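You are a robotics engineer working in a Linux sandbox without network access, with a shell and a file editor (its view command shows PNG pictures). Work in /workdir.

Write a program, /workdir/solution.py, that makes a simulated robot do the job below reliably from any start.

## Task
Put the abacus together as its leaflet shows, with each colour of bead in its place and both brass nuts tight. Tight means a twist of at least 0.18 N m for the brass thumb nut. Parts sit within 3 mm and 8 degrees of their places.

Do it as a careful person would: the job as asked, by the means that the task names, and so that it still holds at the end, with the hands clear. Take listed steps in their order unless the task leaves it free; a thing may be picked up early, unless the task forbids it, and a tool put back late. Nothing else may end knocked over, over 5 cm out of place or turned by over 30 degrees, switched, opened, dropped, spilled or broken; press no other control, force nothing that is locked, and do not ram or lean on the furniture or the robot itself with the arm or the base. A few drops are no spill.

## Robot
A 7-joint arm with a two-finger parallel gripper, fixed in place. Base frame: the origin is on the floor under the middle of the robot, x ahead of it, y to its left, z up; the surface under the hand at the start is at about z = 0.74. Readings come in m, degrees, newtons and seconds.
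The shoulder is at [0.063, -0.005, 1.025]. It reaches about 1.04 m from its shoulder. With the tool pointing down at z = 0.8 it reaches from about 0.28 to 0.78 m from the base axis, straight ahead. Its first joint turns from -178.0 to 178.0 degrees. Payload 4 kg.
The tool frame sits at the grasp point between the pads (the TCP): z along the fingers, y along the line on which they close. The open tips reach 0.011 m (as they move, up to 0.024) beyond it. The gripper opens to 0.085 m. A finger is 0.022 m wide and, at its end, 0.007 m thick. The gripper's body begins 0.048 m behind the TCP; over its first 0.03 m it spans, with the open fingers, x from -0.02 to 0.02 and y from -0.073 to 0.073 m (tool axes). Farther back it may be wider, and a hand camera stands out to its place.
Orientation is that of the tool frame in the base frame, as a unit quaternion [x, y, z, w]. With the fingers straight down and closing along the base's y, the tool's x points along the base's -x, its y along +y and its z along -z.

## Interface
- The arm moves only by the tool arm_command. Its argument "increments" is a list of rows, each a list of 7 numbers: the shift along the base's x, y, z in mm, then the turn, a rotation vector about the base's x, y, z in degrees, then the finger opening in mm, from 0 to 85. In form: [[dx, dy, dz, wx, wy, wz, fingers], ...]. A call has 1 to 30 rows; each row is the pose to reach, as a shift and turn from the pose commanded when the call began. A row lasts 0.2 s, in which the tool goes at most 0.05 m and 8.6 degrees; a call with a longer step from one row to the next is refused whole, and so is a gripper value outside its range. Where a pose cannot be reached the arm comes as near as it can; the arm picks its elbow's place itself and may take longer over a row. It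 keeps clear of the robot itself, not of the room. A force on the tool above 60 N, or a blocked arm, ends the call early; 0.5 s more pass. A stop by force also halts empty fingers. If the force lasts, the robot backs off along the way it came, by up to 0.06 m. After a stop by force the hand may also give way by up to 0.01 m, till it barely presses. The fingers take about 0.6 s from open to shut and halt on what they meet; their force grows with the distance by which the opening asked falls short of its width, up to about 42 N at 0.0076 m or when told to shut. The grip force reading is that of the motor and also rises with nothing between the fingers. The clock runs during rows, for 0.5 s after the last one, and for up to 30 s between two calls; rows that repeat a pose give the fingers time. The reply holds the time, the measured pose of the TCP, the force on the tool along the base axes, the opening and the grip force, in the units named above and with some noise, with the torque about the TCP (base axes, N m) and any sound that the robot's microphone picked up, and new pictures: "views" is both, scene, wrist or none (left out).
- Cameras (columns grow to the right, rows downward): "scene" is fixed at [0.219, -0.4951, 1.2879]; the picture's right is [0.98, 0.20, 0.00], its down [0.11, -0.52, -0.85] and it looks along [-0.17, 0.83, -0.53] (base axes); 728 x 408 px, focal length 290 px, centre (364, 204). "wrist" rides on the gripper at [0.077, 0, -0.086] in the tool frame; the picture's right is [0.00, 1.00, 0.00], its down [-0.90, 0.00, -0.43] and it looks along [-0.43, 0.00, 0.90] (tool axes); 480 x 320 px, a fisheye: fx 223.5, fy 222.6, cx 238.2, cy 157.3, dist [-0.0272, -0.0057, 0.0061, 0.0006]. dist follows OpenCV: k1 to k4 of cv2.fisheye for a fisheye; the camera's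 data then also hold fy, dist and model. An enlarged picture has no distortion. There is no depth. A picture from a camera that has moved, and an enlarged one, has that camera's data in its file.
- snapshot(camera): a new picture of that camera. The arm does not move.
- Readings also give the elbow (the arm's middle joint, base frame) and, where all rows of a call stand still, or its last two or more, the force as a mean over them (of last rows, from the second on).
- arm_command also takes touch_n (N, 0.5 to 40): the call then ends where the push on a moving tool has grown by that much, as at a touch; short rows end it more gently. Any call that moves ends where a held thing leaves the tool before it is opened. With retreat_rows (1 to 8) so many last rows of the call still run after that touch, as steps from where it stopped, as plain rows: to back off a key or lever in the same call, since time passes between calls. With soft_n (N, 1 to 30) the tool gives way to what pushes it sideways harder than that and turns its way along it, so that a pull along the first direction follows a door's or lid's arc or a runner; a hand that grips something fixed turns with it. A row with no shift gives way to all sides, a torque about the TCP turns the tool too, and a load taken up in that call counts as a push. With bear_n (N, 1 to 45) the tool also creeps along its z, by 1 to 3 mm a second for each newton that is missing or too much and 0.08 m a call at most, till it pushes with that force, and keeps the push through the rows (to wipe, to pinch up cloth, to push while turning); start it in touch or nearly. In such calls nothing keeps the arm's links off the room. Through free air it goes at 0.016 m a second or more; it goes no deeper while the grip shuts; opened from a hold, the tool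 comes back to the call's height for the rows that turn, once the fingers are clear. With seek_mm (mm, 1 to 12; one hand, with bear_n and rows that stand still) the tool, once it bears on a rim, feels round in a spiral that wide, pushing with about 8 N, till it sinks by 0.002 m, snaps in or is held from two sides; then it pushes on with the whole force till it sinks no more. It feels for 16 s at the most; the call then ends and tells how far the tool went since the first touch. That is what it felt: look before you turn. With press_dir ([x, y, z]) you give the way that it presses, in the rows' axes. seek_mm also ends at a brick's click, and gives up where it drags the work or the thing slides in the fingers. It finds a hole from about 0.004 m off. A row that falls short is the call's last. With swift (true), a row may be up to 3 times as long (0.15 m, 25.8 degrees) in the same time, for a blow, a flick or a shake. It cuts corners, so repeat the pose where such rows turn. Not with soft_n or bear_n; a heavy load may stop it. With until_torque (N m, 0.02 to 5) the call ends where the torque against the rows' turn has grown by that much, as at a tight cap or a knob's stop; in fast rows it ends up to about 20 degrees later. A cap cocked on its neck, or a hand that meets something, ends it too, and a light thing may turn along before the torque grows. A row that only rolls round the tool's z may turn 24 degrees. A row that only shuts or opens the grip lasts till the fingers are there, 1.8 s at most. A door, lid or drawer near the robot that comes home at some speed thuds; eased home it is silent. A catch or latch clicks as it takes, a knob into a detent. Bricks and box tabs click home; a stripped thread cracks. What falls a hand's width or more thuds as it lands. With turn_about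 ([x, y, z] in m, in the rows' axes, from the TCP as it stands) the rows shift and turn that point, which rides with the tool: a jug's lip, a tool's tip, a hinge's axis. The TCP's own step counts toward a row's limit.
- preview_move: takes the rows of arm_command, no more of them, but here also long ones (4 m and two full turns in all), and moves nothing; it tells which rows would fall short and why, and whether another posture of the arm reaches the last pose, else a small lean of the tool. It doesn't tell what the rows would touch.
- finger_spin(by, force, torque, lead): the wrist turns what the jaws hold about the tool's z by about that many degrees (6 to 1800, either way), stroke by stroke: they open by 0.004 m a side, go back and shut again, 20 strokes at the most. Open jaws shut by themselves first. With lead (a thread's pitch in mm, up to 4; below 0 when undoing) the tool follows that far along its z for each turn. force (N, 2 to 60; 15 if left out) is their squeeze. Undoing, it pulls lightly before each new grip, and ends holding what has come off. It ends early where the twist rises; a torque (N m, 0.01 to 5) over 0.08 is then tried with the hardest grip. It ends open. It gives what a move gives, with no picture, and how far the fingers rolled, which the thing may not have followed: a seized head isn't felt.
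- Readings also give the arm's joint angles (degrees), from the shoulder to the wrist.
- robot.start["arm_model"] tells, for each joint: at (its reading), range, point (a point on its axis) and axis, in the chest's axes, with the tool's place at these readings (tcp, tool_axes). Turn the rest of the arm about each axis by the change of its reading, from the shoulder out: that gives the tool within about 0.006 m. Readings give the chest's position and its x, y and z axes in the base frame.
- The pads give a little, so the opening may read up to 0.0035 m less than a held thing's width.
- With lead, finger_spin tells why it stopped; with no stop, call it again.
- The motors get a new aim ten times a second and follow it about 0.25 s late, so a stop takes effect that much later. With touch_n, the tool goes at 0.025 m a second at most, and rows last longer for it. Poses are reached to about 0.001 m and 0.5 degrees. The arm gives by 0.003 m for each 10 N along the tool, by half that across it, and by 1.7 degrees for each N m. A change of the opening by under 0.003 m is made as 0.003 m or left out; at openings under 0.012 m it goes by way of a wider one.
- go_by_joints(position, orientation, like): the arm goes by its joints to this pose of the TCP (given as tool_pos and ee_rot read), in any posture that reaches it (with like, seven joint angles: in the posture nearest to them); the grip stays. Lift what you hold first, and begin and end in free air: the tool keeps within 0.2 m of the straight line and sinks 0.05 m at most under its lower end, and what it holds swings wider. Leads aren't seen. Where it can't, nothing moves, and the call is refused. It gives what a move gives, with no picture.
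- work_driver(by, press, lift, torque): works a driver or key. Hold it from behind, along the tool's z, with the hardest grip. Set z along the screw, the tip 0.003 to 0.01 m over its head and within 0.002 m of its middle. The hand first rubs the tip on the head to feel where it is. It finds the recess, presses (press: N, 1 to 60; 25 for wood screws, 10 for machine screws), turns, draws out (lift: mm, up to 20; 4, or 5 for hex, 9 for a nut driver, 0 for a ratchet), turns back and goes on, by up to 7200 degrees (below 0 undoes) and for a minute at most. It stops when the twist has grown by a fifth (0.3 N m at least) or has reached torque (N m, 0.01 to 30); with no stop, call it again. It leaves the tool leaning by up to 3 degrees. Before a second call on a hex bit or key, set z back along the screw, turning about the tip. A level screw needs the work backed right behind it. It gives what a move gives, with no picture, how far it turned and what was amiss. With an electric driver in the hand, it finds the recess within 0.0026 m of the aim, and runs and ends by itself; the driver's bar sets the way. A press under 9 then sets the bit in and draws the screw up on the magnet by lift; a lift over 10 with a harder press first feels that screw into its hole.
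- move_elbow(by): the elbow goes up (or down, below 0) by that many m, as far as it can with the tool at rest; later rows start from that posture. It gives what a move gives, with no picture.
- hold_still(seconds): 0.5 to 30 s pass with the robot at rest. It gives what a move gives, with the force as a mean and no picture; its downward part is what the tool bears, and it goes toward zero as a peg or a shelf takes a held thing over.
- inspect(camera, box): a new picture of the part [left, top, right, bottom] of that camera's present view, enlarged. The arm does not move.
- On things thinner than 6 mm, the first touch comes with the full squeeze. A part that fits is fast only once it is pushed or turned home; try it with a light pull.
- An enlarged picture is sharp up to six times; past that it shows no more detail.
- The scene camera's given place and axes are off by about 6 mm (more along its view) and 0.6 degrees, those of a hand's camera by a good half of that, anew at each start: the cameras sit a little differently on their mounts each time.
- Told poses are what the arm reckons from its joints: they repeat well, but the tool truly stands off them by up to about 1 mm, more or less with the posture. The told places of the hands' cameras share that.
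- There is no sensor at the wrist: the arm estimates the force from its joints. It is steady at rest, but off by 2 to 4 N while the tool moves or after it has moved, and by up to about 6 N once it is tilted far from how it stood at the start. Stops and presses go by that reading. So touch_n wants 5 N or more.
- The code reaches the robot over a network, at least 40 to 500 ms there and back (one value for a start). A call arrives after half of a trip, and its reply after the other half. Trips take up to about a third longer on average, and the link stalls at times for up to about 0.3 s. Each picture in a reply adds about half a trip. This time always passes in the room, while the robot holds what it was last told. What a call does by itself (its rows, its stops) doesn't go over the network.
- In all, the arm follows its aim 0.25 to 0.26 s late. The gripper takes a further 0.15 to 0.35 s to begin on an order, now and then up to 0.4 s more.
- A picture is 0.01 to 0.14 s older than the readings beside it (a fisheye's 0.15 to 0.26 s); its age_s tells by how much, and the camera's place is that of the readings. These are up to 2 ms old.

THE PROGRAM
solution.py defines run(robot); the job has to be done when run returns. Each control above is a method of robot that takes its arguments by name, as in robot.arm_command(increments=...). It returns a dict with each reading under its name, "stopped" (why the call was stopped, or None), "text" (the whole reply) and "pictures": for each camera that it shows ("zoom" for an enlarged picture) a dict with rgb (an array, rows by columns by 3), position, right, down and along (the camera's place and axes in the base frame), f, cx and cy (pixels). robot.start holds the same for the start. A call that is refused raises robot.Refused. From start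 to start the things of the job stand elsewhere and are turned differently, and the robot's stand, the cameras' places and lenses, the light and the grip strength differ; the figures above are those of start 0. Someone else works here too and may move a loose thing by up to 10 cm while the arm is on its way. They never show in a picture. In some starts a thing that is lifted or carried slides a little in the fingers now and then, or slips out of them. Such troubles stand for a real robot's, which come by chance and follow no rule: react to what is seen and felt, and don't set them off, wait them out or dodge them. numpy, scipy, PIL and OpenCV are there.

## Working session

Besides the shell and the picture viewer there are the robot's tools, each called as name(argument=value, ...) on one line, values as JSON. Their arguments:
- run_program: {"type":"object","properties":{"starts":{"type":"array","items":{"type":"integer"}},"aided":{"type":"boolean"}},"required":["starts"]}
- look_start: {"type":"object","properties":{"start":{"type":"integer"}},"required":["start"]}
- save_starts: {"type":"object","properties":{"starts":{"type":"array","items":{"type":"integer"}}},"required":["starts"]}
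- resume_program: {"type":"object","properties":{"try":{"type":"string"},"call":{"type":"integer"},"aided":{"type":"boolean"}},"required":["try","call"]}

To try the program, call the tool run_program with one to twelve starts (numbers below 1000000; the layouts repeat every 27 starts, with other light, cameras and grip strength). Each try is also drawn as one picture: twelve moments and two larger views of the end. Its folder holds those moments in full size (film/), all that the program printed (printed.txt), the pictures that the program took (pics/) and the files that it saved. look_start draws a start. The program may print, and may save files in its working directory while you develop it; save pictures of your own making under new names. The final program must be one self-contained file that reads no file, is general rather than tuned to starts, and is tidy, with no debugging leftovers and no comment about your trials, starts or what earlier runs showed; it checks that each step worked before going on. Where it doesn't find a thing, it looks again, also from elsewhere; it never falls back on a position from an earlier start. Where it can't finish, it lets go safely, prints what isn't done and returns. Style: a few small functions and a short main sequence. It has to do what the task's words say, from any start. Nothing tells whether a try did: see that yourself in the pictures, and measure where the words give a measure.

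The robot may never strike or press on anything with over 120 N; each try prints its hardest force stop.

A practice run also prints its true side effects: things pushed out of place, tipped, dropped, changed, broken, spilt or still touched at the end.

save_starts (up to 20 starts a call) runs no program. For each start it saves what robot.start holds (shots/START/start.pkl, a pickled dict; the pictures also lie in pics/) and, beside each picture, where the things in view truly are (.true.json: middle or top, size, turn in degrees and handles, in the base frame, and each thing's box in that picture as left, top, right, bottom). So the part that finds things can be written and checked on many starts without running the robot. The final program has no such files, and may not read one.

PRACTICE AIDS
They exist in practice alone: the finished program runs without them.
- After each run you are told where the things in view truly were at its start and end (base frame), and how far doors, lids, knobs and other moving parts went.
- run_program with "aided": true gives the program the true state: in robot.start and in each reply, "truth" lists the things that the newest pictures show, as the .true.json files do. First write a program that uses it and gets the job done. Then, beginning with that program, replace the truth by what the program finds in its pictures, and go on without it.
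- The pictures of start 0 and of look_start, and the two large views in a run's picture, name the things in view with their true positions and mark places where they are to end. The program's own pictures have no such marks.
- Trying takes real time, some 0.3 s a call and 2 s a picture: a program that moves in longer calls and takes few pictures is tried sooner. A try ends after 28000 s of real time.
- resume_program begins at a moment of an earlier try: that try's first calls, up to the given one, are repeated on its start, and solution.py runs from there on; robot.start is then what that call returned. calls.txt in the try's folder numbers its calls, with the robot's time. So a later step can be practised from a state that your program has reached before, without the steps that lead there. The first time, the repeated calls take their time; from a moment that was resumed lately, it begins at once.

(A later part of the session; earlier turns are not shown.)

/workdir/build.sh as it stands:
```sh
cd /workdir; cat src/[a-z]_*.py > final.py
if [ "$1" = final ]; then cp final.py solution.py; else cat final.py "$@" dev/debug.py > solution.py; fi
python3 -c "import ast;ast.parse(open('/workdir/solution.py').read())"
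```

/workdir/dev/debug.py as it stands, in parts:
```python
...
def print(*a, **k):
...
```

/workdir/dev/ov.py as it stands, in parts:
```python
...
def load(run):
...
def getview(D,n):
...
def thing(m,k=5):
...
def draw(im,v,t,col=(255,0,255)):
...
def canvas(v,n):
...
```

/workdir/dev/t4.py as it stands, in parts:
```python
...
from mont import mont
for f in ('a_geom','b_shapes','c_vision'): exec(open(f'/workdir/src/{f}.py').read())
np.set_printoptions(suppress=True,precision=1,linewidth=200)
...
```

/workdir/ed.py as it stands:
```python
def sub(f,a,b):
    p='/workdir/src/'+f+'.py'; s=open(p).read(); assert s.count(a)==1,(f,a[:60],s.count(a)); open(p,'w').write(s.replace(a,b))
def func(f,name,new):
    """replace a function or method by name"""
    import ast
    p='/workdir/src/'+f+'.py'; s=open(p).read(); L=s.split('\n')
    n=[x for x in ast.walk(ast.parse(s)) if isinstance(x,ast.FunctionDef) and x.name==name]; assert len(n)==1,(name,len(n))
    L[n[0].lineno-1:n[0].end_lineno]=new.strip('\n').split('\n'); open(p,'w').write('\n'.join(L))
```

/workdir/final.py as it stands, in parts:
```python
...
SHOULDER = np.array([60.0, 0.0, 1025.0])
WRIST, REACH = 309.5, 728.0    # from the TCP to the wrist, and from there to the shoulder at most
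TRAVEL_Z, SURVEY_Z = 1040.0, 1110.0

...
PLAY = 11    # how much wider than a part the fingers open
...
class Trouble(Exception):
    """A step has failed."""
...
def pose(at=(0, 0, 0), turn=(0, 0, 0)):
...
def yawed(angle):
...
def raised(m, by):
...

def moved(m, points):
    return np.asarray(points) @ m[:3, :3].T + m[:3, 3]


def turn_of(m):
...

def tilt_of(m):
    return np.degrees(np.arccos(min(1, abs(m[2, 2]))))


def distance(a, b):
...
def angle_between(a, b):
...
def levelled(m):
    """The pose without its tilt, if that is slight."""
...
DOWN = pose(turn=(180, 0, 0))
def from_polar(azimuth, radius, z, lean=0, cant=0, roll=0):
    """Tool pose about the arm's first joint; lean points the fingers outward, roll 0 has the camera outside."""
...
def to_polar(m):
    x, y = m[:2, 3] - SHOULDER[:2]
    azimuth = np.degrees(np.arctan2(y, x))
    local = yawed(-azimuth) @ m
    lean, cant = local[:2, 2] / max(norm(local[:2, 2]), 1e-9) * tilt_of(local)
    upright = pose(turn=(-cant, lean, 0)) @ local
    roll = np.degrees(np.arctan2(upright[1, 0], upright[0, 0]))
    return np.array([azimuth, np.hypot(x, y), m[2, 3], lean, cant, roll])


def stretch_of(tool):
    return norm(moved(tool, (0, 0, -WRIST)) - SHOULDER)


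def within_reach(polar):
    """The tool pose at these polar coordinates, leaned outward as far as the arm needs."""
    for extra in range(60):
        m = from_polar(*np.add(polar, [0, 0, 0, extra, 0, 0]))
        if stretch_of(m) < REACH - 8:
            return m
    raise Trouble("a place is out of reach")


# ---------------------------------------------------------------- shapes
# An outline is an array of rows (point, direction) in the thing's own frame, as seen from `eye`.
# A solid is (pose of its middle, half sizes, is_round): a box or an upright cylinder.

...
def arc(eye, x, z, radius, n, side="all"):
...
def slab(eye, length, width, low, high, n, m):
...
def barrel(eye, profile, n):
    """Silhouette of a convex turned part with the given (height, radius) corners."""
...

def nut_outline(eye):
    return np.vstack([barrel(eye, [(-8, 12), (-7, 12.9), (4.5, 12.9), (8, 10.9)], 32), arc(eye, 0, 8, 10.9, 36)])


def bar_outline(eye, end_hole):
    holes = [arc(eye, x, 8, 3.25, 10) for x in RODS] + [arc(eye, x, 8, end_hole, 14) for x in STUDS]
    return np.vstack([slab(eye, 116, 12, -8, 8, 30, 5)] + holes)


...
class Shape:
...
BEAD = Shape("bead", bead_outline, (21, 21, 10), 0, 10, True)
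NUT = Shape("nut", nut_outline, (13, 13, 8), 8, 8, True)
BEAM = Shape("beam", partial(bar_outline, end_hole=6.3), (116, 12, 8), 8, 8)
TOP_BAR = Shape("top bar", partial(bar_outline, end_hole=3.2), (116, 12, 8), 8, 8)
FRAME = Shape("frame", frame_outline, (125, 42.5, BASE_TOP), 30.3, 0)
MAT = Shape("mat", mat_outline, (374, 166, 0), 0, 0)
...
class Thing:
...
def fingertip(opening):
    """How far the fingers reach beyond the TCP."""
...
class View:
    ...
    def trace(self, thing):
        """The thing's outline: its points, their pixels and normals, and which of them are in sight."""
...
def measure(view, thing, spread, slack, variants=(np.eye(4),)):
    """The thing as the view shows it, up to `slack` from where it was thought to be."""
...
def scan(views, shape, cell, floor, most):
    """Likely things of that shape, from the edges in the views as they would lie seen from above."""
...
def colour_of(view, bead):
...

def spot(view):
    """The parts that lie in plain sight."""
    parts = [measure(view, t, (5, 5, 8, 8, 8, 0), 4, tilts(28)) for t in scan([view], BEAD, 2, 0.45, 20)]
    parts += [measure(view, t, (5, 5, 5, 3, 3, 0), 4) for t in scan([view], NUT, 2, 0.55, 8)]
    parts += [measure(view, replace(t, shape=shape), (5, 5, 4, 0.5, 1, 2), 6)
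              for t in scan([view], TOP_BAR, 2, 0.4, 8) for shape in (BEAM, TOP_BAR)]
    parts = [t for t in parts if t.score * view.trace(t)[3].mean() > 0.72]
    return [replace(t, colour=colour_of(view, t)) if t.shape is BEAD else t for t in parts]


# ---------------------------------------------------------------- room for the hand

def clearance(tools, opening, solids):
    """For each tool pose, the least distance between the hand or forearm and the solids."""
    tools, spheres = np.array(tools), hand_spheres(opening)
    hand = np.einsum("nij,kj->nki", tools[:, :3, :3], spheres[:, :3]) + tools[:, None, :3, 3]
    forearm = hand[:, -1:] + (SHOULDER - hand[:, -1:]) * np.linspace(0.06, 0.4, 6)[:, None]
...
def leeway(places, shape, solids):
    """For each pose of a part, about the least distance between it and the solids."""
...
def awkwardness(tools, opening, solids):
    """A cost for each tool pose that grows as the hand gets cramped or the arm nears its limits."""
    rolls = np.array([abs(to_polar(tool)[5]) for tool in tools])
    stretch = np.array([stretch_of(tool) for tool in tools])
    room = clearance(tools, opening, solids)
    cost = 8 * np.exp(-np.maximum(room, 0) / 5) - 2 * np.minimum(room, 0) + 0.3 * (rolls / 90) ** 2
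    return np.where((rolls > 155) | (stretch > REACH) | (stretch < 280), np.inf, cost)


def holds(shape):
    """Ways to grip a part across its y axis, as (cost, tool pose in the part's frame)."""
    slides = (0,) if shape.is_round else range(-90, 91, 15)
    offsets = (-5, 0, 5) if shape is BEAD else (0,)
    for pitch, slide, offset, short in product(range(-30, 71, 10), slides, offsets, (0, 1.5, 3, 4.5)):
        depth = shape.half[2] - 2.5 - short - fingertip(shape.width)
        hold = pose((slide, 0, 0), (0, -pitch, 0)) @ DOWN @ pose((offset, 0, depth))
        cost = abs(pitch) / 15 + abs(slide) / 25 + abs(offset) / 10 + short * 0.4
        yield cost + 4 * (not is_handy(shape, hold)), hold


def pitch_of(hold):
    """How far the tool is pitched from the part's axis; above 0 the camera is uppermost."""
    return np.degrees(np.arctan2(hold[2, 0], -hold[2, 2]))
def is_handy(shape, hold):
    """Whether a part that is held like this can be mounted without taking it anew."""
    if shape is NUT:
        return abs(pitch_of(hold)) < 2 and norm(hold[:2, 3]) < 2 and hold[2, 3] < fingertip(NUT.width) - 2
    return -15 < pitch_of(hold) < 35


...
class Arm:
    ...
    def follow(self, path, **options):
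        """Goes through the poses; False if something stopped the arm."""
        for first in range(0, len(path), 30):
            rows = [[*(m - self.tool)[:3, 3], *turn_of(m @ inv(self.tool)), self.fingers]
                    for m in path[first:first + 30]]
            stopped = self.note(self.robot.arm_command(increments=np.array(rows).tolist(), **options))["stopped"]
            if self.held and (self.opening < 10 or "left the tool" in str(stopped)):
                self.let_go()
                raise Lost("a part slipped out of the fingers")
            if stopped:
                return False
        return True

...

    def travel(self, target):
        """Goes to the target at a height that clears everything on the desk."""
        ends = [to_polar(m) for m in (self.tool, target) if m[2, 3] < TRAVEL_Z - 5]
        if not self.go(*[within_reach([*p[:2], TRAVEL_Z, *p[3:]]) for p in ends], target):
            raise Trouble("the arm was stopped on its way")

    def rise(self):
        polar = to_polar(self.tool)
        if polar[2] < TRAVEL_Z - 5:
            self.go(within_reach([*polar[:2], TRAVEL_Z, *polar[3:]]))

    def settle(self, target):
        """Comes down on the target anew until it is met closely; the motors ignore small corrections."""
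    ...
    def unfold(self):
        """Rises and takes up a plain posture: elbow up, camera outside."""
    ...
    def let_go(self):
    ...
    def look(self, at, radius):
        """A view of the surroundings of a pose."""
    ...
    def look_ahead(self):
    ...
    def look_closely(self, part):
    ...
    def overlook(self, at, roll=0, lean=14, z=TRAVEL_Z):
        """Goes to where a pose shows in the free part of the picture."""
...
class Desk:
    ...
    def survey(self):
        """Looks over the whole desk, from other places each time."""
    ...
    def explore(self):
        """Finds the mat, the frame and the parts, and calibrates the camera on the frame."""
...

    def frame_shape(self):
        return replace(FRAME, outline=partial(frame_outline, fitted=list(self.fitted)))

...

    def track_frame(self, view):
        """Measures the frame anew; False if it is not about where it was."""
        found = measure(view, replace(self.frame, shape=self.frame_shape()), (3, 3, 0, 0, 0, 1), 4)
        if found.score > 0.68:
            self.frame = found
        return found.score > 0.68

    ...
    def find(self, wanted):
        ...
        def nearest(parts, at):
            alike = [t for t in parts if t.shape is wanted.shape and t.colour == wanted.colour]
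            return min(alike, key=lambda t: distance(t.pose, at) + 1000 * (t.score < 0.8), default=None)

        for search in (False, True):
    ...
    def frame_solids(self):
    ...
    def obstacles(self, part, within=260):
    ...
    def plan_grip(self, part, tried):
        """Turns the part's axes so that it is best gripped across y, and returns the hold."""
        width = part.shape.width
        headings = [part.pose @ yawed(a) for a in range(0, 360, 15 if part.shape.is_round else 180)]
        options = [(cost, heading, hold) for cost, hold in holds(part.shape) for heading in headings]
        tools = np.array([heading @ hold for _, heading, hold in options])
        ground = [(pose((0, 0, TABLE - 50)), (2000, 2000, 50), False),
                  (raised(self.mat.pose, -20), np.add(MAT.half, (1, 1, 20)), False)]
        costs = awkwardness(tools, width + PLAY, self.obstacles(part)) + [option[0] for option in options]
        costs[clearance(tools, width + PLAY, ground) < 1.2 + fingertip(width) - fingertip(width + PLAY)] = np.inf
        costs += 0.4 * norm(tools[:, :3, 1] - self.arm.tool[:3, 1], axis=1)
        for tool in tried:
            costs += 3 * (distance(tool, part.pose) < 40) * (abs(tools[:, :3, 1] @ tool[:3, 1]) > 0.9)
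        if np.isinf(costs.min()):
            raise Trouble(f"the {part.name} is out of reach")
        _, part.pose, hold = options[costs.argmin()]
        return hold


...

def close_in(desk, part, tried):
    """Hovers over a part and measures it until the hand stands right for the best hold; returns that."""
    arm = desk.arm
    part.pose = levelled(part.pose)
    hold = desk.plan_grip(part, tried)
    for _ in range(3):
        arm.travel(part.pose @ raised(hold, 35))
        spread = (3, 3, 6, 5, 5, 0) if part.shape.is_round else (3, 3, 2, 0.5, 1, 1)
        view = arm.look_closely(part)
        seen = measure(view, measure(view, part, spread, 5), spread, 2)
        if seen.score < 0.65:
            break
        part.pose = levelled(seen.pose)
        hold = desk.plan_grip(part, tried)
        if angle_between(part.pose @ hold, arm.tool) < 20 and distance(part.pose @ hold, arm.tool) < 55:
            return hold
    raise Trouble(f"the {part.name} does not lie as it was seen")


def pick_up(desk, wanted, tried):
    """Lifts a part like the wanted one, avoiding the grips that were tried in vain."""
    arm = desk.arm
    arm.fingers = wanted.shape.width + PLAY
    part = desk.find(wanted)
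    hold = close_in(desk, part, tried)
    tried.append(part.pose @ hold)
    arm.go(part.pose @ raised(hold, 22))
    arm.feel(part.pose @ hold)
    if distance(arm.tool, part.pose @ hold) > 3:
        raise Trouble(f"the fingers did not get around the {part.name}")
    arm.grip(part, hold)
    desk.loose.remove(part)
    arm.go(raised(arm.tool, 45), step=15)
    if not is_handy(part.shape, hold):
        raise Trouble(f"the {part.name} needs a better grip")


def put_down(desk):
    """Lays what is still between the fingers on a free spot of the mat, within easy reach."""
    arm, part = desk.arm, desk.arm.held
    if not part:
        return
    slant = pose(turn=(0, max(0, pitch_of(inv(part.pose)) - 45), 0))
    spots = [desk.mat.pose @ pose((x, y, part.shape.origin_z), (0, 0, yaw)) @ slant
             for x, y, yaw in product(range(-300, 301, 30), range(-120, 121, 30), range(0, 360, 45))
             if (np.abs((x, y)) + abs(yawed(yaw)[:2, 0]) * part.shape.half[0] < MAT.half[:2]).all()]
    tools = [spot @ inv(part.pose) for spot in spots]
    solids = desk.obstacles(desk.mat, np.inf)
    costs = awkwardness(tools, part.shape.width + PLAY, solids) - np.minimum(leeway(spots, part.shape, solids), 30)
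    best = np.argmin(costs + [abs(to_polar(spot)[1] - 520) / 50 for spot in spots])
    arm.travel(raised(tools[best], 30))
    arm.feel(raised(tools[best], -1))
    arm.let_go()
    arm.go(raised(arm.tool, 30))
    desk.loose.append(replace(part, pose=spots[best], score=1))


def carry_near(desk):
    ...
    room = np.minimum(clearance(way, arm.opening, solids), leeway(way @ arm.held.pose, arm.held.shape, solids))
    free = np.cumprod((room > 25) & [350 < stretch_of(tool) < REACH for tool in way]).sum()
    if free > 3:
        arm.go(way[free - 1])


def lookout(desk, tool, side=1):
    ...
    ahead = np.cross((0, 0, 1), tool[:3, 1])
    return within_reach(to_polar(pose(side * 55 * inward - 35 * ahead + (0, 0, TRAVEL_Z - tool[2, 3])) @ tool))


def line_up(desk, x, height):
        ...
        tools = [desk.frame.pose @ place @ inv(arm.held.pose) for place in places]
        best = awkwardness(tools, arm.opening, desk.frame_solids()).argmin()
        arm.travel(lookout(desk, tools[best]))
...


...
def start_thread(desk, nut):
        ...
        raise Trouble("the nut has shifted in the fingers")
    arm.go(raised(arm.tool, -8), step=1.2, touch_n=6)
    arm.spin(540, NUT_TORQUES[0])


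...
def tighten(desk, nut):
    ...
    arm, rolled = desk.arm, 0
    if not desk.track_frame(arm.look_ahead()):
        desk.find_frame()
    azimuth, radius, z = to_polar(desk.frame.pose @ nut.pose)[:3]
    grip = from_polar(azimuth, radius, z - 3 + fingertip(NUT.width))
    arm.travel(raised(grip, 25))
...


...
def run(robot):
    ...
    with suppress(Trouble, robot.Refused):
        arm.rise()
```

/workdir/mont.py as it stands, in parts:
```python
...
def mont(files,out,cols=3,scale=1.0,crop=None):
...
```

```bash
cd /workdir && export OMP_NUM_THREADS=1 && cp -r src src_015 && python3 - <<'E'
from ed import *
sub('a_geom','''WRIST, REACH = 309.5, 728.0    # from the TCP to the wrist, and from there to the shoulder at most
''','''UPPER_ARM, FOREARM, HAND = 421.0, 314.0, 309.5
''')
func('a_geom','stretch_of','''
def can_reach(tool, spare=7):
    """Whether the arm gets there, elbow up, with its wrist neither straight nor at its stop."""
    wrist = moved(tool, (0, 0, -HAND)) - SHOULDER
    stretch, hinge = norm(wrist), np.cross((0, 0, 1), wrist)
    if not 280 < stretch < UPPER_ARM + FOREARM - spare:
        return False
    droop = np.degrees(np.arccos((FOREARM ** 2 + stretch ** 2 - UPPER_ARM ** 2) / (2 * FOREARM * stretch)))
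    forearm = moved(pose(turn=droop * hinge / norm(hinge)), wrist / stretch)
    return 10 < np.degrees(np.arccos(min(1, forearm @ tool[:3, 2]))) < 112
''')
sub('a_geom','if stretch_of(m) < REACH - 8:','if can_reach(m, spare=15):')
func('a_geom','tilt_of','''
def tilt_of(m):
    return np.degrees(np.arccos(np.clip(m[2, 2], -1, 1)))
''')
sub('a_geom','* tilt_of(local)','* tilt_of(local @ DOWN)')
sub('d_plan','''    stretch = np.array([stretch_of(tool) for tool in tools])
''','')
sub('d_plan','np.where((rolls > 155) | (stretch > REACH) | (stretch < 280), np.inf, cost)','np.where((rolls < 145) & [can_reach(tool) for tool in tools], cost, np.inf)')
func('d_plan','holds','''
def holds(shape):
    """Ways to grip a part across its y axis, as (cost, tool pose in the part's frame)."""
    pitches = range(-30, 151 if shape is NUT else 81, 10)
    slides = (0,) if shape.is_round else range(-90, 91, 15)
    offsets = (-5, 0, 5) if shape is BEAD else (0,)
    past_middle = -4 if shape is BAR_ON_EDGE else shape.half[2] - 2.5
    for pitch, slide, offset, short in product(pitches, slides, offsets, (0, 1.5, 3, 4.5)):
        depth = past_middle - short - fingertip(shape.width)
        hold = pose((slide, 0, 0), (0, -pitch, 0)) @ DOWN @ pose((offset, 0, depth))
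        cost = abs(pitch) / 15 + abs(slide) / 25 + abs(offset) / 10 + short * 0.4
        yield cost + 4 * (not is_handy(shape, hold)), hold
''')
sub('d_plan','    return -15 < pitch_of(hold) < 35','    return shape is not BAR_ON_EDGE and -15 < pitch_of(hold) < 35')
sub('a_geom','''def moved(''','''def backed(tool, by):
    return tool @ pose((0, 0, -by))


def moved(''')

sub('e_arm','''            if stopped:
                return False
''','''            if stopped or distance(self.tool, stage[-1]) > 10 or angle_between(self.tool, stage[-1]) > 5:
                return False
''')
sub('e_arm','''            rows = [[*(m - self.tool)[:3, 3], *turn_of(m @ inv(self.tool)), self.fingers]
                    for m in path[first:first + 30]]
''','''            stage = path[first:first + 30]
            rows = [[*(m - self.tool)[:3, 3], *turn_of(m @ inv(self.tool)), self.fingers] for m in stage]
''')
sub('e_arm','"""Goes through the poses; False if something stopped the arm."""','"""Goes through the poses; False if the arm was stopped or fell short."""')
sub('a_geom','''def can_reach(''','''def curve(start, targets, step):
    """Tool poses from target to target, curving round the arm's base."""
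    path = [start]
    for target in targets:
        a, b = to_polar(path[-1]), to_polar(target)
        swing, out, up, lean, cant, roll = b - a
        length = norm([np.radians(swing) * max(a[1], b[1]), out, up])
        angle = abs(swing + roll) + 0.5 * abs(swing) + np.hypot(lean, cant)
        path += [from_polar(*p) for p in np.linspace(a, b, int(max(length / step, angle / 7.5)) + 2)[1:]]
    return path[1:] + path[-1:]


def can_reach(''')
func('e_arm','go','''
    def go(self, *targets, step=35):
        if not self.follow(curve(self.tool, targets, step)):
            raise Trouble("the arm was stopped on its way")
''')
func('e_arm','feel','''
    def feel(self, target, force=8, step=4):
        """Goes slowly to the target; False if it met something on the way."""
        return self.follow(curve(self.tool, [target], step), touch_n=force)
''')
func('e_arm','travel','''
    def travel(self, target):
        """Goes to the target at a height that clears everything on the desk."""
        self.go(*[aloft(m) for m in (self.tool, target) if m[2, 3] < TRAVEL_Z - 5], target)
''')
sub('e_arm','''    def rise(self):
        polar = to_polar(self.tool)
        if polar[2] < TRAVEL_Z - 5:
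            self.go(within_reach([*polar[:2], TRAVEL_Z, *polar[3:]]))

''','')
sub('a_geom','''    raise Trouble("a place is out of reach")
''','''    raise Trouble("a place is out of reach")


def aloft(tool):
    return within_reach(to_polar(raised(tool, TRAVEL_Z - tool[2, 3])))
''')
sub('g_steps','''    return within_reach(to_polar(pose(side * 55 * inward - 35 * ahead + (0, 0, TRAVEL_Z - tool[2, 3])) @ tool))''','''    return aloft(pose(side * 55 * inward - 35 * ahead) @ tool)''')
sub('g_steps','        arm.rise()','        arm.go(aloft(arm.tool))')
sub('g_steps','arm.go(raised(arm.tool, -8), step=1.2, touch_n=6)','arm.feel(raised(arm.tool, -8), force=6, step=1.2)')
sub('g_steps','[350 < stretch_of(tool) < REACH for tool in way]','[can_reach(tool) for tool in way]')
sub('g_steps','z - 3 + fingertip','z - 2.4 + fingertip')
sub('g_steps','if not desk.track_frame(arm.look_ahead()):','if not desk.track_frame(arm.look_ahead(), nut):')
sub('f_task','''    def frame_shape(self):
        return replace(FRAME, outline=partial(frame_outline, fitted=list(self.fitted)))''','''    def frame_shape(self, *added):
        return replace(FRAME, outline=partial(frame_outline, fitted=[*self.fitted, *added]))''')
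sub('f_task','def track_frame(self, view):','def track_frame(self, view, *added):')
sub('f_task','shape=self.frame_shape()), (3','shape=self.frame_shape(*added)), (3')
sub('f_task','''        costs[clearance(tools, width + PLAY, ground) < 1.2 + fingertip(width) - fingertip(width + PLAY)] = np.inf
''','''        headroom = clearance(tools, width + PLAY, ground) + fingertip(width + PLAY) - fingertip(width)
        costs += np.where(headroom > -1.5, 6 * np.maximum(1.2 - headroom, 0), np.inf)
''')
sub('f_task','(abs(tools[:, :3, 1] @ tool[:3, 1]) > 0.9)','(tools[:, :3, 1] @ tool[:3, 1] > 0.9)')
sub('f_task','''            alike = [t for t in parts if t.shape is wanted.shape and t.colour == wanted.colour]
            return min(alike, key=lambda t: distance(t.pose, at) + 1000 * (t.score < 0.8), default=None)
''','''            alike = [t for t in parts if t.name == wanted.name]
            if not alike and not wanted.shape.is_round:
                alike = [t for t in parts if t.shape is BAR_ON_EDGE]
            return min(alike, key=lambda t: distance(t.pose, at) + 1000 * (t.score < 0.8), default=None)
''')
func('g_steps','close_in','''
def close_in(desk, part, tried):
    """Hovers over a part and measures it until the hand stands right for the best hold; returns that."""
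    arm, in_vain = desk.arm, list(tried)
    part.pose = levelled(part.pose)
    hold = desk.plan_grip(part, in_vain)
    spread = (3, 3, 6, 5, 5, 0) if part.shape.is_round else (3, 3, 2, 0.5, 1, 1)
    for _ in range(3):
        tried.append(part.pose @ hold)
        arm.travel(backed(part.pose @ hold, 35))
        view = arm.look_closely(part)
        seen = measure(view, measure(view, part, spread, 5), spread, 2)
        if seen.score < 0.65:
            break
        part.pose = levelled(seen.pose)
        hold = desk.plan_grip(part, in_vain)
        if angle_between(part.pose @ hold, arm.tool) < 20 and distance(part.pose @ hold, arm.tool) < 55:
            return hold
    raise Trouble(f"the {part.name} does not lie as it was seen")
''')
sub('g_steps','''    tried.append(part.pose @ hold)
    arm.go(part.pose @ raised(hold, 22))
''','''    arm.go(backed(part.pose @ hold, 22))
''')
func('g_steps','put_down','''
def free_spot(desk):
    """Where to lay the held part: clear of others, within easy reach, and slanted so that it falls flat."""
    shape, hold = desk.arm.held.shape, inv(desk.arm.held.pose)
    slant = pose(turn=(45, 0, 0) if shape is BAR_ON_EDGE else (0, max(0, pitch_of(hold) - 50), 0))
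    spots = [desk.mat.pose @ pose((x, y, shape.origin_z), (0, 0, yaw)) @ slant
             for x, y, yaw in product(range(-300, 301, 30), range(-120, 121, 30), range(0, 360, 45))
             if (np.abs((x, y)) + abs(yawed(yaw)[:2, 0]) * shape.half[0] < MAT.half[:2]).all()]
    solids = desk.obstacles(desk.mat, np.inf)
    _, radius, _, lean, _, _ = np.transpose([to_polar(tool) for tool in spots @ hold])
    costs = awkwardness(spots @ hold, shape.width + PLAY, solids) + abs(radius - 520) / 50 + abs(lean) / 10
    return spots[np.argmin(costs - np.minimum(leeway(spots, shape, solids), 30))]


def put_down(desk):
    """Lays what is still between the fingers on the mat."""
    arm, part = desk.arm, desk.arm.held
    if part:
        spot = free_spot(desk)
        arm.travel(raised(spot @ inv(part.pose), 30))
        arm.feel(raised(spot @ inv(part.pose), -1), step=2)
        arm.let_go()
        arm.go(backed(arm.tool, 30), step=10)
        desk.loose.append(replace(part, pose=spot, score=1))
''')
func('b_shapes','nut_outline','''
def nut_outline(eye):
    if eye[2] > 0:
        face = [arc(eye, 0, 8, 10.9, 36)]
    else:
        face = [arc(eye, 0, -8, 12, 20), arc(eye, 0, -8, 3.1, 16)]
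    return np.vstack([barrel(eye, [(-8, 12), (-7, 12.9), (4.5, 12.9), (8, 10.9)], 32), *face])
''')
sub('b_shapes','''FRAME = Shape(''','''BAR_ON_EDGE = Shape("bar on its edge", lambda eye: slab(eye, 116, 8, -12, 12, 30, 8), (116, 8, 12), 12, 12)
FRAME = Shape(''')
func('c_vision','tilts','''
def tilts(angle, ways):
    return [pose(turn=angle * yawed(way)[:3, 0]) for way in range(0, 360, 360 // ways)]
''')
func('c_vision','spot','''
def spot(view):
    """The parts that lie in plain sight: flat, propped up or overturned."""
    flat, parts = [np.eye(4)], []
    propped = [pose((0, 0, 2 * abs(slope)), (0, slope, 0)) for slope in (-9, -5, 5, 9)]
    for guess in scan([view], BEAD, 2, 0.45, 20):
        parts.append(measure(view, guess, (5, 5, 8, 8, 8, 0), 4, flat + tilts(28, 8)))
    for guess, ways in product(scan([view], NUT, 2, 0.4, 8), (flat + tilts(25, 6), tilts(180, 1), tilts(90, 18))):
        parts.append(measure(view, guess, (5, 5, 5, 4, 4, 0), 4, ways))
    for guess, shape in product(scan([view], TOP_BAR, 2, 0.4, 8), (BEAM, TOP_BAR)):
        parts.append(measure(view, replace(guess, shape=shape), (5, 5, 4, 0.5, 1, 2), 6, flat + propped))
    for guess in scan([view], BAR_ON_EDGE, 2, 0.4, 4):
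        parts.append(measure(view, guess, (5, 5, 4, 0.5, 1, 2), 6))
    parts = [t for t in parts if t.score * view.trace(t)[3].mean() > 0.72]
    return [replace(t, colour=colour_of(view, t)) if t.shape is BEAD else t for t in parts]
''')
E
cat > dev/exp_flip.py <<'E'

def run(robot):
    arm = Arm(robot); desk = Desk(arm); arm.unfold(); desk.explore()
    global holds, free_spot, is_handy
    h0, f0, i0 = holds, free_spot, is_handy
    def mess(shape, pitch, short, turn, lift):
        global holds, free_spot, is_handy
        holds = lambda s: [(0, pose(turn=(0, -pitch, 0)) @ DOWN @ pose((0, 0, s.half[2] - 2.5 - short - fingertip(s.width))))]
        is_handy = lambda *a: True
        pick_up(desk, Thing(shape, None), [])
        hold = inv(arm.held.pose); solids = desk.obstacles(desk.mat, np.inf)
        spots = [desk.mat.pose @ pose((x, y, lift), (0, 0, yaw)) @ pose(turn=turn) for x, y, yaw in product(range(-240, 241, 30), range(-90, 91, 30), range(0, 360, 45))]
        spot = spots[np.argmin(awkwardness(spots @ hold, 40, solids) - np.minimum(leeway(spots, shape, solids), 30) + [abs(to_polar(t)[3]) / 10 for t in spots @ hold])]
        free_spot = lambda d: spot
        put_down(desk); t = desk.loose.pop()
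        holds, free_spot, is_handy = h0, f0, i0
        return replace(t, colour='x')
    desk.loose.append(mess(NUT, -30, 4, (0, 80, 0), 14))
    desk.loose.append(mess(NUT, 50, 6, (0, -80, 0), 14))
    for t in desk.loose[-2:]:
        arm.overlook(t.pose); v = arm.look(t.pose, 160)
        print([(p.name, round(tilt_of(p.pose)), round(float(p.score), 2), round(distance(p.pose, t.pose))) for p in spot(v) if p.shape is not BEAD])
        arm.travel(from_polar(*to_polar(t.pose)[:2], 820)); arm.look(t.pose, 45)
    desk.survey()
E
sh build.sh dev/exp_flip.py;  awk 'length>120' final.py
```

```text
(no output)
```

run_program(starts=[1])

```text
start 1: the program crashed; ended at 93 s after 38 calls; force stops 1, the hardest at 66 N; side effects: ab board is still touched; ab nut is still touched; picture: runs/016_start1/film.png
truly, at the start (base frame, m): abacus frame middle [0.585, 0.251, 0.854], turned -45.0 degrees; brown bead middle [0.371, 0.187, 0.759], turned 126.0 degrees; yellow bead middle [0.759, -0.079, 0.759], turned -129.0 degrees; brown bead middle [0.561, 0.027, 0.759], turned -49.0 degrees; brown bead middle [0.494, 0.169, 0.759], turned 149.0 degrees; yellow bead middle [0.328, 0.283, 0.759], turned 168.0 degrees; brown bead middle [0.666, 0.064, 0.759], turned -40.0 degrees; brown bead middle [0.367, 0.471, 0.759], turned 173.0 degrees; yellow bead middle [0.708, 0.262, 0.759], turned 43.0 degrees; brown bead middle [0.817, -0.045, 0.759], turned 84.0 degrees; brown bead middle [0.231, 0.432, 0.759], turned -3.0 degrees; yellow bead middle [0.637, 0.303, 0.759], turned 156.0 degrees; brown bead middle [0.597, 0.362, 0.759], turned -106.0 degrees; red bead middle [0.709, -0.121, 0.759], turned -107.0 degrees; red bead middle [0.204,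 0.358, 0.759], turned 161.0 degrees; red bead middle [0.772, 0.064, 0.759], turned -67.0 degrees
truly, at the end (base frame, m): abacus frame middle [0.585, 0.251, 0.854], turned -45.0 degrees; brown bead middle [0.349, 0.206, 0.759], turned 106.0 degrees; yellow bead middle [0.759, -0.079, 0.759], turned -129.0 degrees; brown bead middle [0.561, 0.027, 0.759], turned -49.0 degrees; brown bead middle [0.494, 0.169, 0.759], turned 149.0 degrees; yellow bead middle [0.328, 0.283, 0.759], turned 168.0 degrees; brown bead middle [0.666, 0.064, 0.759], turned -40.0 degrees; brown bead middle [0.367, 0.471, 0.759], turned 173.0 degrees; yellow bead middle [0.708, 0.262, 0.759], turned 43.0 degrees; brown bead middle [0.817, -0.045, 0.759], turned 84.0 degrees; brown bead middle [0.231, 0.432, 0.759], turned -3.0 degrees; yellow bead middle [0.637, 0.303, 0.759], turned 156.0 degrees; brown bead middle [0.597, 0.362, 0.759], turned -106.0 degrees; red bead middle [0.709, -0.121, 0.759], turned -107.0 degrees; red bead middle [0.204, 0.358, 0.759], turned 161.0 degrees; red bead middle [0.772, 0.064, 0.759], turned -67.0 degrees
Traceback (most recent call last):
  File "solution.py", line 1095, in run
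    try: _run(robot)
         ~~~~^^^^^^^
  File "solution.py", line 1024, in run
    desk.loose.append(mess(NUT, -30, 4, (0, 80, 0), 14))
                      ~~~~^^^^^^^^^^^^^^^^^^^^^^^^^^^^^
  File "solution.py", line 1021, in mess
    put_down(desk); t = desk.loose.pop()
    ~~~~~~~~^^^^^^
  File "solution.py", line 851, in put_down
    arm.travel(raised(spot @ inv(part.pose), 30))
    ~~~~~~~~~~^^^^^^^^^^^^^^^^^^^^^^^^^^^^^^^^^^^
  File "solution.py", line 571, in travel
    self.go(*[aloft(m) for m in (self.tool, target) if m[2, 3] < TRAVEL_Z - 5], target)
    ~~~~~~~^^^^^^^^^^^^^^^^^^^^^^^^^^^^^^^^^^^^^^^^^^^^^^^^^^^^^^^^^^^^^^^^^^^^^^^^^^^^
  File "solution.py", line 563, in go
    raise Trouble("the arm was stopped on its way")
<run_path>.Trouble: the arm was stopped on its way
```

```bash
cd /workdir && python3 - <<'E'
from ed import *
sub('d_plan','def holds(','''def cheapest(costs):
    if np.isinf(costs.min()):
        raise Trouble("a place is out of reach")
    return costs.argmin()


def holds(''')
sub('f_task','''        if np.isinf(costs.min()):
            raise Trouble(f"the {part.name} is out of reach")
        _, part.pose, hold = options[costs.argmin()]''','''        _, part.pose, hold = options[cheapest(costs)]''')
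sub('g_steps','spots[np.argmin(costs','spots[cheapest(costs')
sub('g_steps','best = awkwardness(tools, arm.opening, desk.frame_solids()).argmin()','best = cheapest(awkwardness(tools, arm.opening, desk.frame_solids()))')
sub('g_steps','''    slant = pose(turn=(45, 0, 0) if shape is BAR_ON_EDGE else (0, max(0, pitch_of(hold) - 50), 0))''','''    slant = pose(turn=(45 * (shape is BAR_ON_EDGE), pitch_of(hold) - np.clip(pitch_of(hold), -30, 50), 0))''')
E
sed -i -e 's/-30, 4, (0, 80, 0)/-30, 4, (0, -80, 0)/' -e 's/50, 6, (0, -80, 0)/50, 6, (0, 80, 0)/' -e 's/spots\[np.argmin(/spots[cheapest(/' dev/exp_flip.py; sh build.sh dev/exp_flip.py
```

```text
(no output)
```

run_program(starts=[1])

```text
start 1: the program crashed; ended at 102 s after 42 calls; force stops 0; side effects: none; picture: runs/017_start1/film.png
truly, at the start (base frame, m): abacus frame middle [0.585, 0.251, 0.854], turned -45.0 degrees; brown bead middle [0.371, 0.187, 0.759], turned 126.0 degrees; yellow bead middle [0.759, -0.079, 0.759], turned -129.0 degrees; brown bead middle [0.561, 0.027, 0.759], turned -49.0 degrees; brown bead middle [0.494, 0.169, 0.759], turned 149.0 degrees; yellow bead middle [0.328, 0.283, 0.759], turned 168.0 degrees; brown bead middle [0.666, 0.064, 0.759], turned -40.0 degrees; brown bead middle [0.367, 0.471, 0.759], turned 173.0 degrees; yellow bead middle [0.708, 0.262, 0.759], turned 43.0 degrees; brown bead middle [0.817, -0.045, 0.759], turned 84.0 degrees; brown bead middle [0.231, 0.432, 0.759], turned -3.0 degrees; yellow bead middle [0.637, 0.303, 0.759], turned 156.0 degrees; brown bead middle [0.597, 0.362, 0.759], turned -106.0 degrees; red bead middle [0.709, -0.121, 0.759], turned -107.0 degrees; red bead middle [0.204, 0.358, 0.759], turned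 161.0 degrees; red bead middle [0.772, 0.064, 0.759], turned -67.0 degrees
truly, at the end (base frame, m): abacus frame middle [0.585, 0.251, 0.854], turned -45.0 degrees; brown bead middle [0.371, 0.187, 0.759], turned 126.0 degrees; yellow bead middle [0.759, -0.079, 0.759], turned -129.0 degrees; brown bead middle [0.561, 0.027, 0.759], turned -49.0 degrees; brown bead middle [0.494, 0.169, 0.759], turned 149.0 degrees; yellow bead middle [0.328, 0.283, 0.759], turned 168.0 degrees; brown bead middle [0.666, 0.064, 0.759], turned -40.0 degrees; brown bead middle [0.367, 0.471, 0.759], turned 173.0 degrees; yellow bead middle [0.708, 0.262, 0.759], turned 43.0 degrees; brown bead middle [0.817, -0.045, 0.759], turned 84.0 degrees; brown bead middle [0.231, 0.432, 0.759], turned -3.0 degrees; yellow bead middle [0.637, 0.303, 0.759], turned 156.0 degrees; brown bead middle [0.597, 0.362, 0.759], turned -106.0 degrees; red bead middle [0.709, -0.121, 0.759], turned -107.0 degrees; red bead middle [0.204, 0.358, 0.759], turned 161.0 degrees; red bead middle [0.772, 0.064, 0.759], turned -67.0 degrees
Traceback (most recent call last):
  File "solution.py", line 1099, in run
    try: _run(robot)
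         ~~~~^^^^^^^
  File "solution.py", line 1029, in run
    desk.loose.append(mess(NUT, 50, 6, (0, 80, 0), 14))
                      ~~~~^^^^^^^^^^^^^^^^^^^^^^^^^^^^
  File "solution.py", line 1020, in mess
    pick_up(desk, Thing(shape, None), [])
    ~~~~~~~^^^^^^^^^^^^^^^^^^^^^^^^^^^^^^
  File "solution.py", line 825, in pick_up
    hold = close_in(desk, part, tried)
  File "solution.py", line 804, in close_in
    hold = desk.plan_grip(part, in_vain)
  File "solution.py", line 1084, in _plan
    r = _pg(self, part, *a); t = part.pose @ r
  File "solution.py", line 794, in plan_grip
    _, part.pose, hold = options[cheapest(costs)]
                                 ~~~~~~~~^^^^^^^
  File "solution.py", line 500, in cheapest
    raise Trouble("a place is out of reach")
<run_path>.Trouble: a place is out of reach
```

```bash
cd /workdir && python3 - <<'E'
from ed import *
sub('f_task','headroom > -1.5','headroom > -10')
sub('d_plan','''    slides = (0,) if shape.is_round else range(-90, 91, 15)
    offsets = (-5, 0, 5) if shape is BEAD else (0,)
''','''    slides, offsets = ([0], (-5, 0, 5)) if shape.is_round else (range(-90, 91, 15), [0])
''')
E
cat > dev/exp_flip.py <<'E'

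def run(robot):
    arm = Arm(robot); desk = Desk(arm); arm.unfold(); desk.explore()
    global holds, free_spot, is_handy
    h0, f0, i0 = holds, free_spot, is_handy
    def mess(shape, pitch, off, short, turn, lift):
        global holds, free_spot, is_handy
        holds = lambda s: [(0, pose(turn=(0, -pitch, 0)) @ DOWN @ pose((off, 0, s.half[2] - 2.5 - short - fingertip(s.width))))]
        is_handy = lambda *a: True
        pick_up(desk, Thing(shape, None), [])
        hold = inv(arm.held.pose); solids = desk.obstacles(desk.mat, np.inf)
        spots = [desk.mat.pose @ pose((x, y, lift), (0, 0, yaw)) @ pose(turn=turn) for x, y, yaw in product(range(-240, 241, 30), range(-90, 91, 30), range(0, 360, 45))]
        spot = spots[cheapest(awkwardness(spots @ hold, 40, solids) - np.minimum(leeway(spots, shape, solids), 30) + [abs(to_polar(t)[3]) / 10 for t in spots @ hold])]
        free_spot = lambda d: spot
        put_down(desk); t = desk.loose.pop()
        holds, free_spot, is_handy = h0, f0, i0
        desk.loose.append(replace(t, colour='x')); return t
    ts = [mess(NUT, -30, -3, 4, (0, -80, 0), 14), mess(NUT, 50, 5, 3, (0, 80, 0), 14), mess(BEAM, 0, 0, 9, (64, 0, 0), 20)]
    for t in ts:
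        arm.overlook(t.pose); v = arm.look(t.pose, 160)
        print([(p.name, round(tilt_of(p.pose)), round(float(p.score), 2), round(distance(p.pose, t.pose))) for p in spot(v) if p.shape is not BEAD])
E
sh build.sh dev/exp_flip.py; python3 - <<'E'
import sys; sys.path.insert(0,'/workdir')
from final import *
g=[(pose((0,0,-50)),(2000,2000,50),False)]
for op in (24,35):
  print(clearance([pose((0,0,20),(64,0,0))@DOWN@pose((0,0,5.5-9-fingertip(24)))],op,g))
for op in (16,27):
  print(clearance([pose((0,0,14),(45,0,0))@DOWN@pose((0,0,-4-fingertip(16)))],op,g))
E
```

```text
[0.11382385]
[-2.14198602]
[6.22182541]
[2.7195734]
```

run_program(starts=[1])

```text
start 1: the program ran to its end; ended at 192 s after 76 calls; force stops 0; side effects: none; picture: runs/018_start1/film.png
truly, at the start (base frame, m): abacus frame middle [0.585, 0.251, 0.854], turned -45.0 degrees; brown bead middle [0.371, 0.187, 0.759], turned 126.0 degrees; yellow bead middle [0.759, -0.079, 0.759], turned -129.0 degrees; brown bead middle [0.561, 0.027, 0.759], turned -49.0 degrees; brown bead middle [0.494, 0.169, 0.759], turned 149.0 degrees; yellow bead middle [0.328, 0.283, 0.759], turned 168.0 degrees; brown bead middle [0.666, 0.064, 0.759], turned -40.0 degrees; brown bead middle [0.367, 0.471, 0.759], turned 173.0 degrees; yellow bead middle [0.708, 0.262, 0.759], turned 43.0 degrees; brown bead middle [0.817, -0.045, 0.759], turned 84.0 degrees; brown bead middle [0.231, 0.432, 0.759], turned -3.0 degrees; yellow bead middle [0.637, 0.303, 0.759], turned 156.0 degrees; brown bead middle [0.597, 0.362, 0.759], turned -106.0 degrees; red bead middle [0.709, -0.121, 0.759], turned -107.0 degrees; red bead middle [0.204, 0.358, 0.759], turned 161.0 degrees; red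 bead middle [0.772, 0.064, 0.759], turned -67.0 degrees
truly, at the end (base frame, m): abacus frame middle [0.585, 0.251, 0.854], turned -45.0 degrees; brown bead middle [0.371, 0.187, 0.759], turned 126.0 degrees; yellow bead middle [0.759, -0.079, 0.759], turned -129.0 degrees; brown bead middle [0.561, 0.027, 0.759], turned -49.0 degrees; brown bead middle [0.494, 0.169, 0.759], turned 149.0 degrees; yellow bead middle [0.328, 0.283, 0.759], turned 168.0 degrees; brown bead middle [0.666, 0.064, 0.759], turned -40.0 degrees; brown bead middle [0.367, 0.471, 0.759], turned 173.0 degrees; yellow bead middle [0.708, 0.262, 0.759], turned 43.0 degrees; brown bead middle [0.817, -0.045, 0.759], turned 84.0 degrees; brown bead middle [0.231, 0.432, 0.759], turned -3.0 degrees; yellow bead middle [0.637, 0.303, 0.759], turned 156.0 degrees; brown bead middle [0.597, 0.362, 0.759], turned -106.0 degrees; red bead middle [0.709, -0.121, 0.759], turned -107.0 degrees; red bead middle [0.204, 0.358, 0.759], turned 161.0 degrees; red bead middle [0.772, 0.064, 0.759], turned -67.0 degrees
[('nut', 90, 0.85, 16), ('beam', 2, 0.99, 67), ('top bar', 2, 0.87, 67)]
[]
[('beam', 0, 0.99, 16), ('top bar', 0, 0.88, 15)]
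```

```bash
cd /workdir && export OMP_NUM_THREADS=1; grep "stock" runs/018_start1/dbg.txt | grep -v bead; grep -E "put_down" runs/018_start1/dbg.txt | sed -e 's/  */ /g' -e 's/ q .*\]//' | cut -c1-150 | tail -8; python3 - <<'E'
import sys; sys.path.insert(0,'/workdir/dev')
from ov import *
D=load('018_start1'); n=len(D['views']); ims=[]
for i in range(n-3,n):
    v=getview(D,i); im=canvas(v,i)
    for m in D['meas']:
        if m[0]==i and m[2]!='bead' and m[6]>.6: draw(im,v,thing(m))
    ims.append(im)
mont(ims,'/workdir/tmp/a.png',3,.55)
E
```

```text
  stock  beam [465.  491.5 757.6] tilt 0 0.98
  stock  bar on its edge [ 51.4 233.3 750.7] tilt 1 0.96
  stock  nut [318.  387.  752.4] tilt 3 0.95
  stock  top bar [826.2 130.3 757.4] tilt 0 0.95
  stock  nut [465.3  81.  754.9] tilt 3 0.90
  stock  bar on its edge [603.1 432.5 764.4] tilt 0 0.74
  stock  nut [693.7 194.6 759.6] tilt 88 0.73
 . 136/111 feel<put_down<mess [ -2.4 614.1 779.1 -1.5 30.2 -87.8] err [ 0.6 -0.9 1.1] 0.40 op 26.0 F [-0.1, 1.6, 0.8] T 0.13
 . 138/113 let_go<put_down<mess [ -2.3 614. 777.3 -1.6 29.7 -87.9] err [-0.1 0.8 -1.8] 0.54 op 37.2 F [0.7, 3.3, -1.1] T 0.12
 . 139/114 go<put_down<mess [ -3.7 615.2 804.1 -2.3 29.7 -86.5] err [ 0.2 -0. 0.8] 0.00 op 37.2 F [-0.6, 2.6, -2.3] T -0.09
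 . 167/137 go<travel<put_down [ 48.1 494.4 1039.4 40.5 37. -27.8] err [ 13.9 20.5 228.6] 22.02 op 24.0 F [1.2, 1.2, -0.2] T 0.14
 . 170/140 go<travel<put_down [ 47.6 469.5 811. 47.2 42.8 -47.8] err [-0.1 -0.4 0.2] 0.26 op 24.0 F [2.5, 2.4, -1.8] T 0.35
 . 174/143 feel<put_down<mess [ 47.7 470.6 780. 47.3 42.8 -47.8] err [0.3 0.7 0.2] 0.26 op 24.0 F [1.4, 1.2, -1.8] T 0.18
 . 176/148 let_go<put_down<mess [ 47.8 471.9 782.2 47.5 42.9 -47.8] err [0. 1.8 2.2] 0.28 op 34.8 F [1.6, 3.6, 1.8] T 0.11
 . 177/151 go<put_down<mess [ 45.4 450.4 793.1 45.5 44.4 -45.7] err [-0.6 -2. -2.2] 0.47 op 35.5 F [2.8, 2.9, -1.4] T 0.2Traceback (most recent call last):
  File "<stdin>", line 7, in <module>
  File "/workdir/dev/ov.py", line 13, in thing
    s=SH[m[2]]
      ~~^^^^^^
KeyError: 'bar on its edge'
```

View /workdir/tmp/a.png

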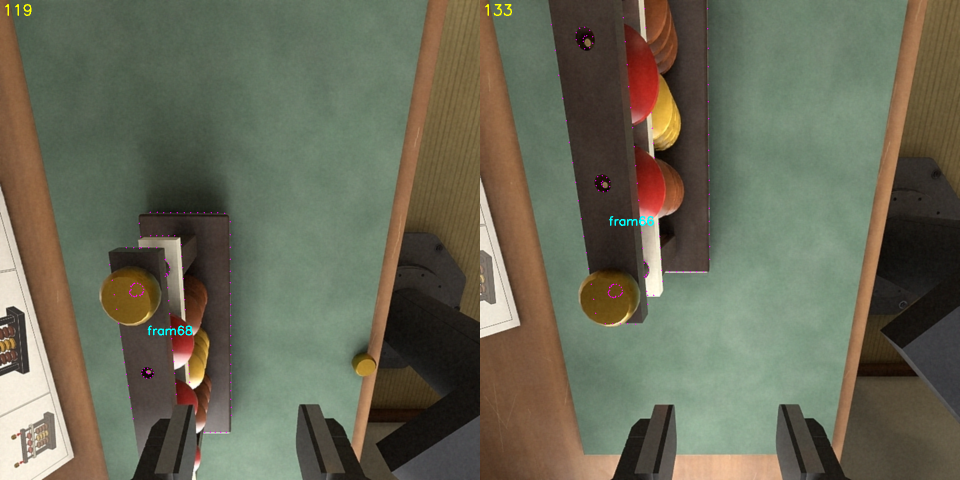

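```bash
cd /workdir && export OMP_NUM_THREADS=1; sed -i 's/^SH=.*/SH={s.name:s for s in list(globals().values()) if isinstance(s,Shape)}/' dev/ov.py; python3 - <<'E'
import sys; sys.path.insert(0,'/workdir/dev')
from ov import *
D=load('018_start1'); n=len(D['views']); ims=[]
for i in range(n-3,n):
    v=getview(D,i); im=canvas(v,i)
    for m in D['meas']:
        if m[0]==i and m[2]!='bead' and m[6]>.6: draw(im,v,thing(m))
    ims.append(im)
mont(ims,'/workdir/tmp/a.png',3,.55)
E
```

```text
(no output)
```

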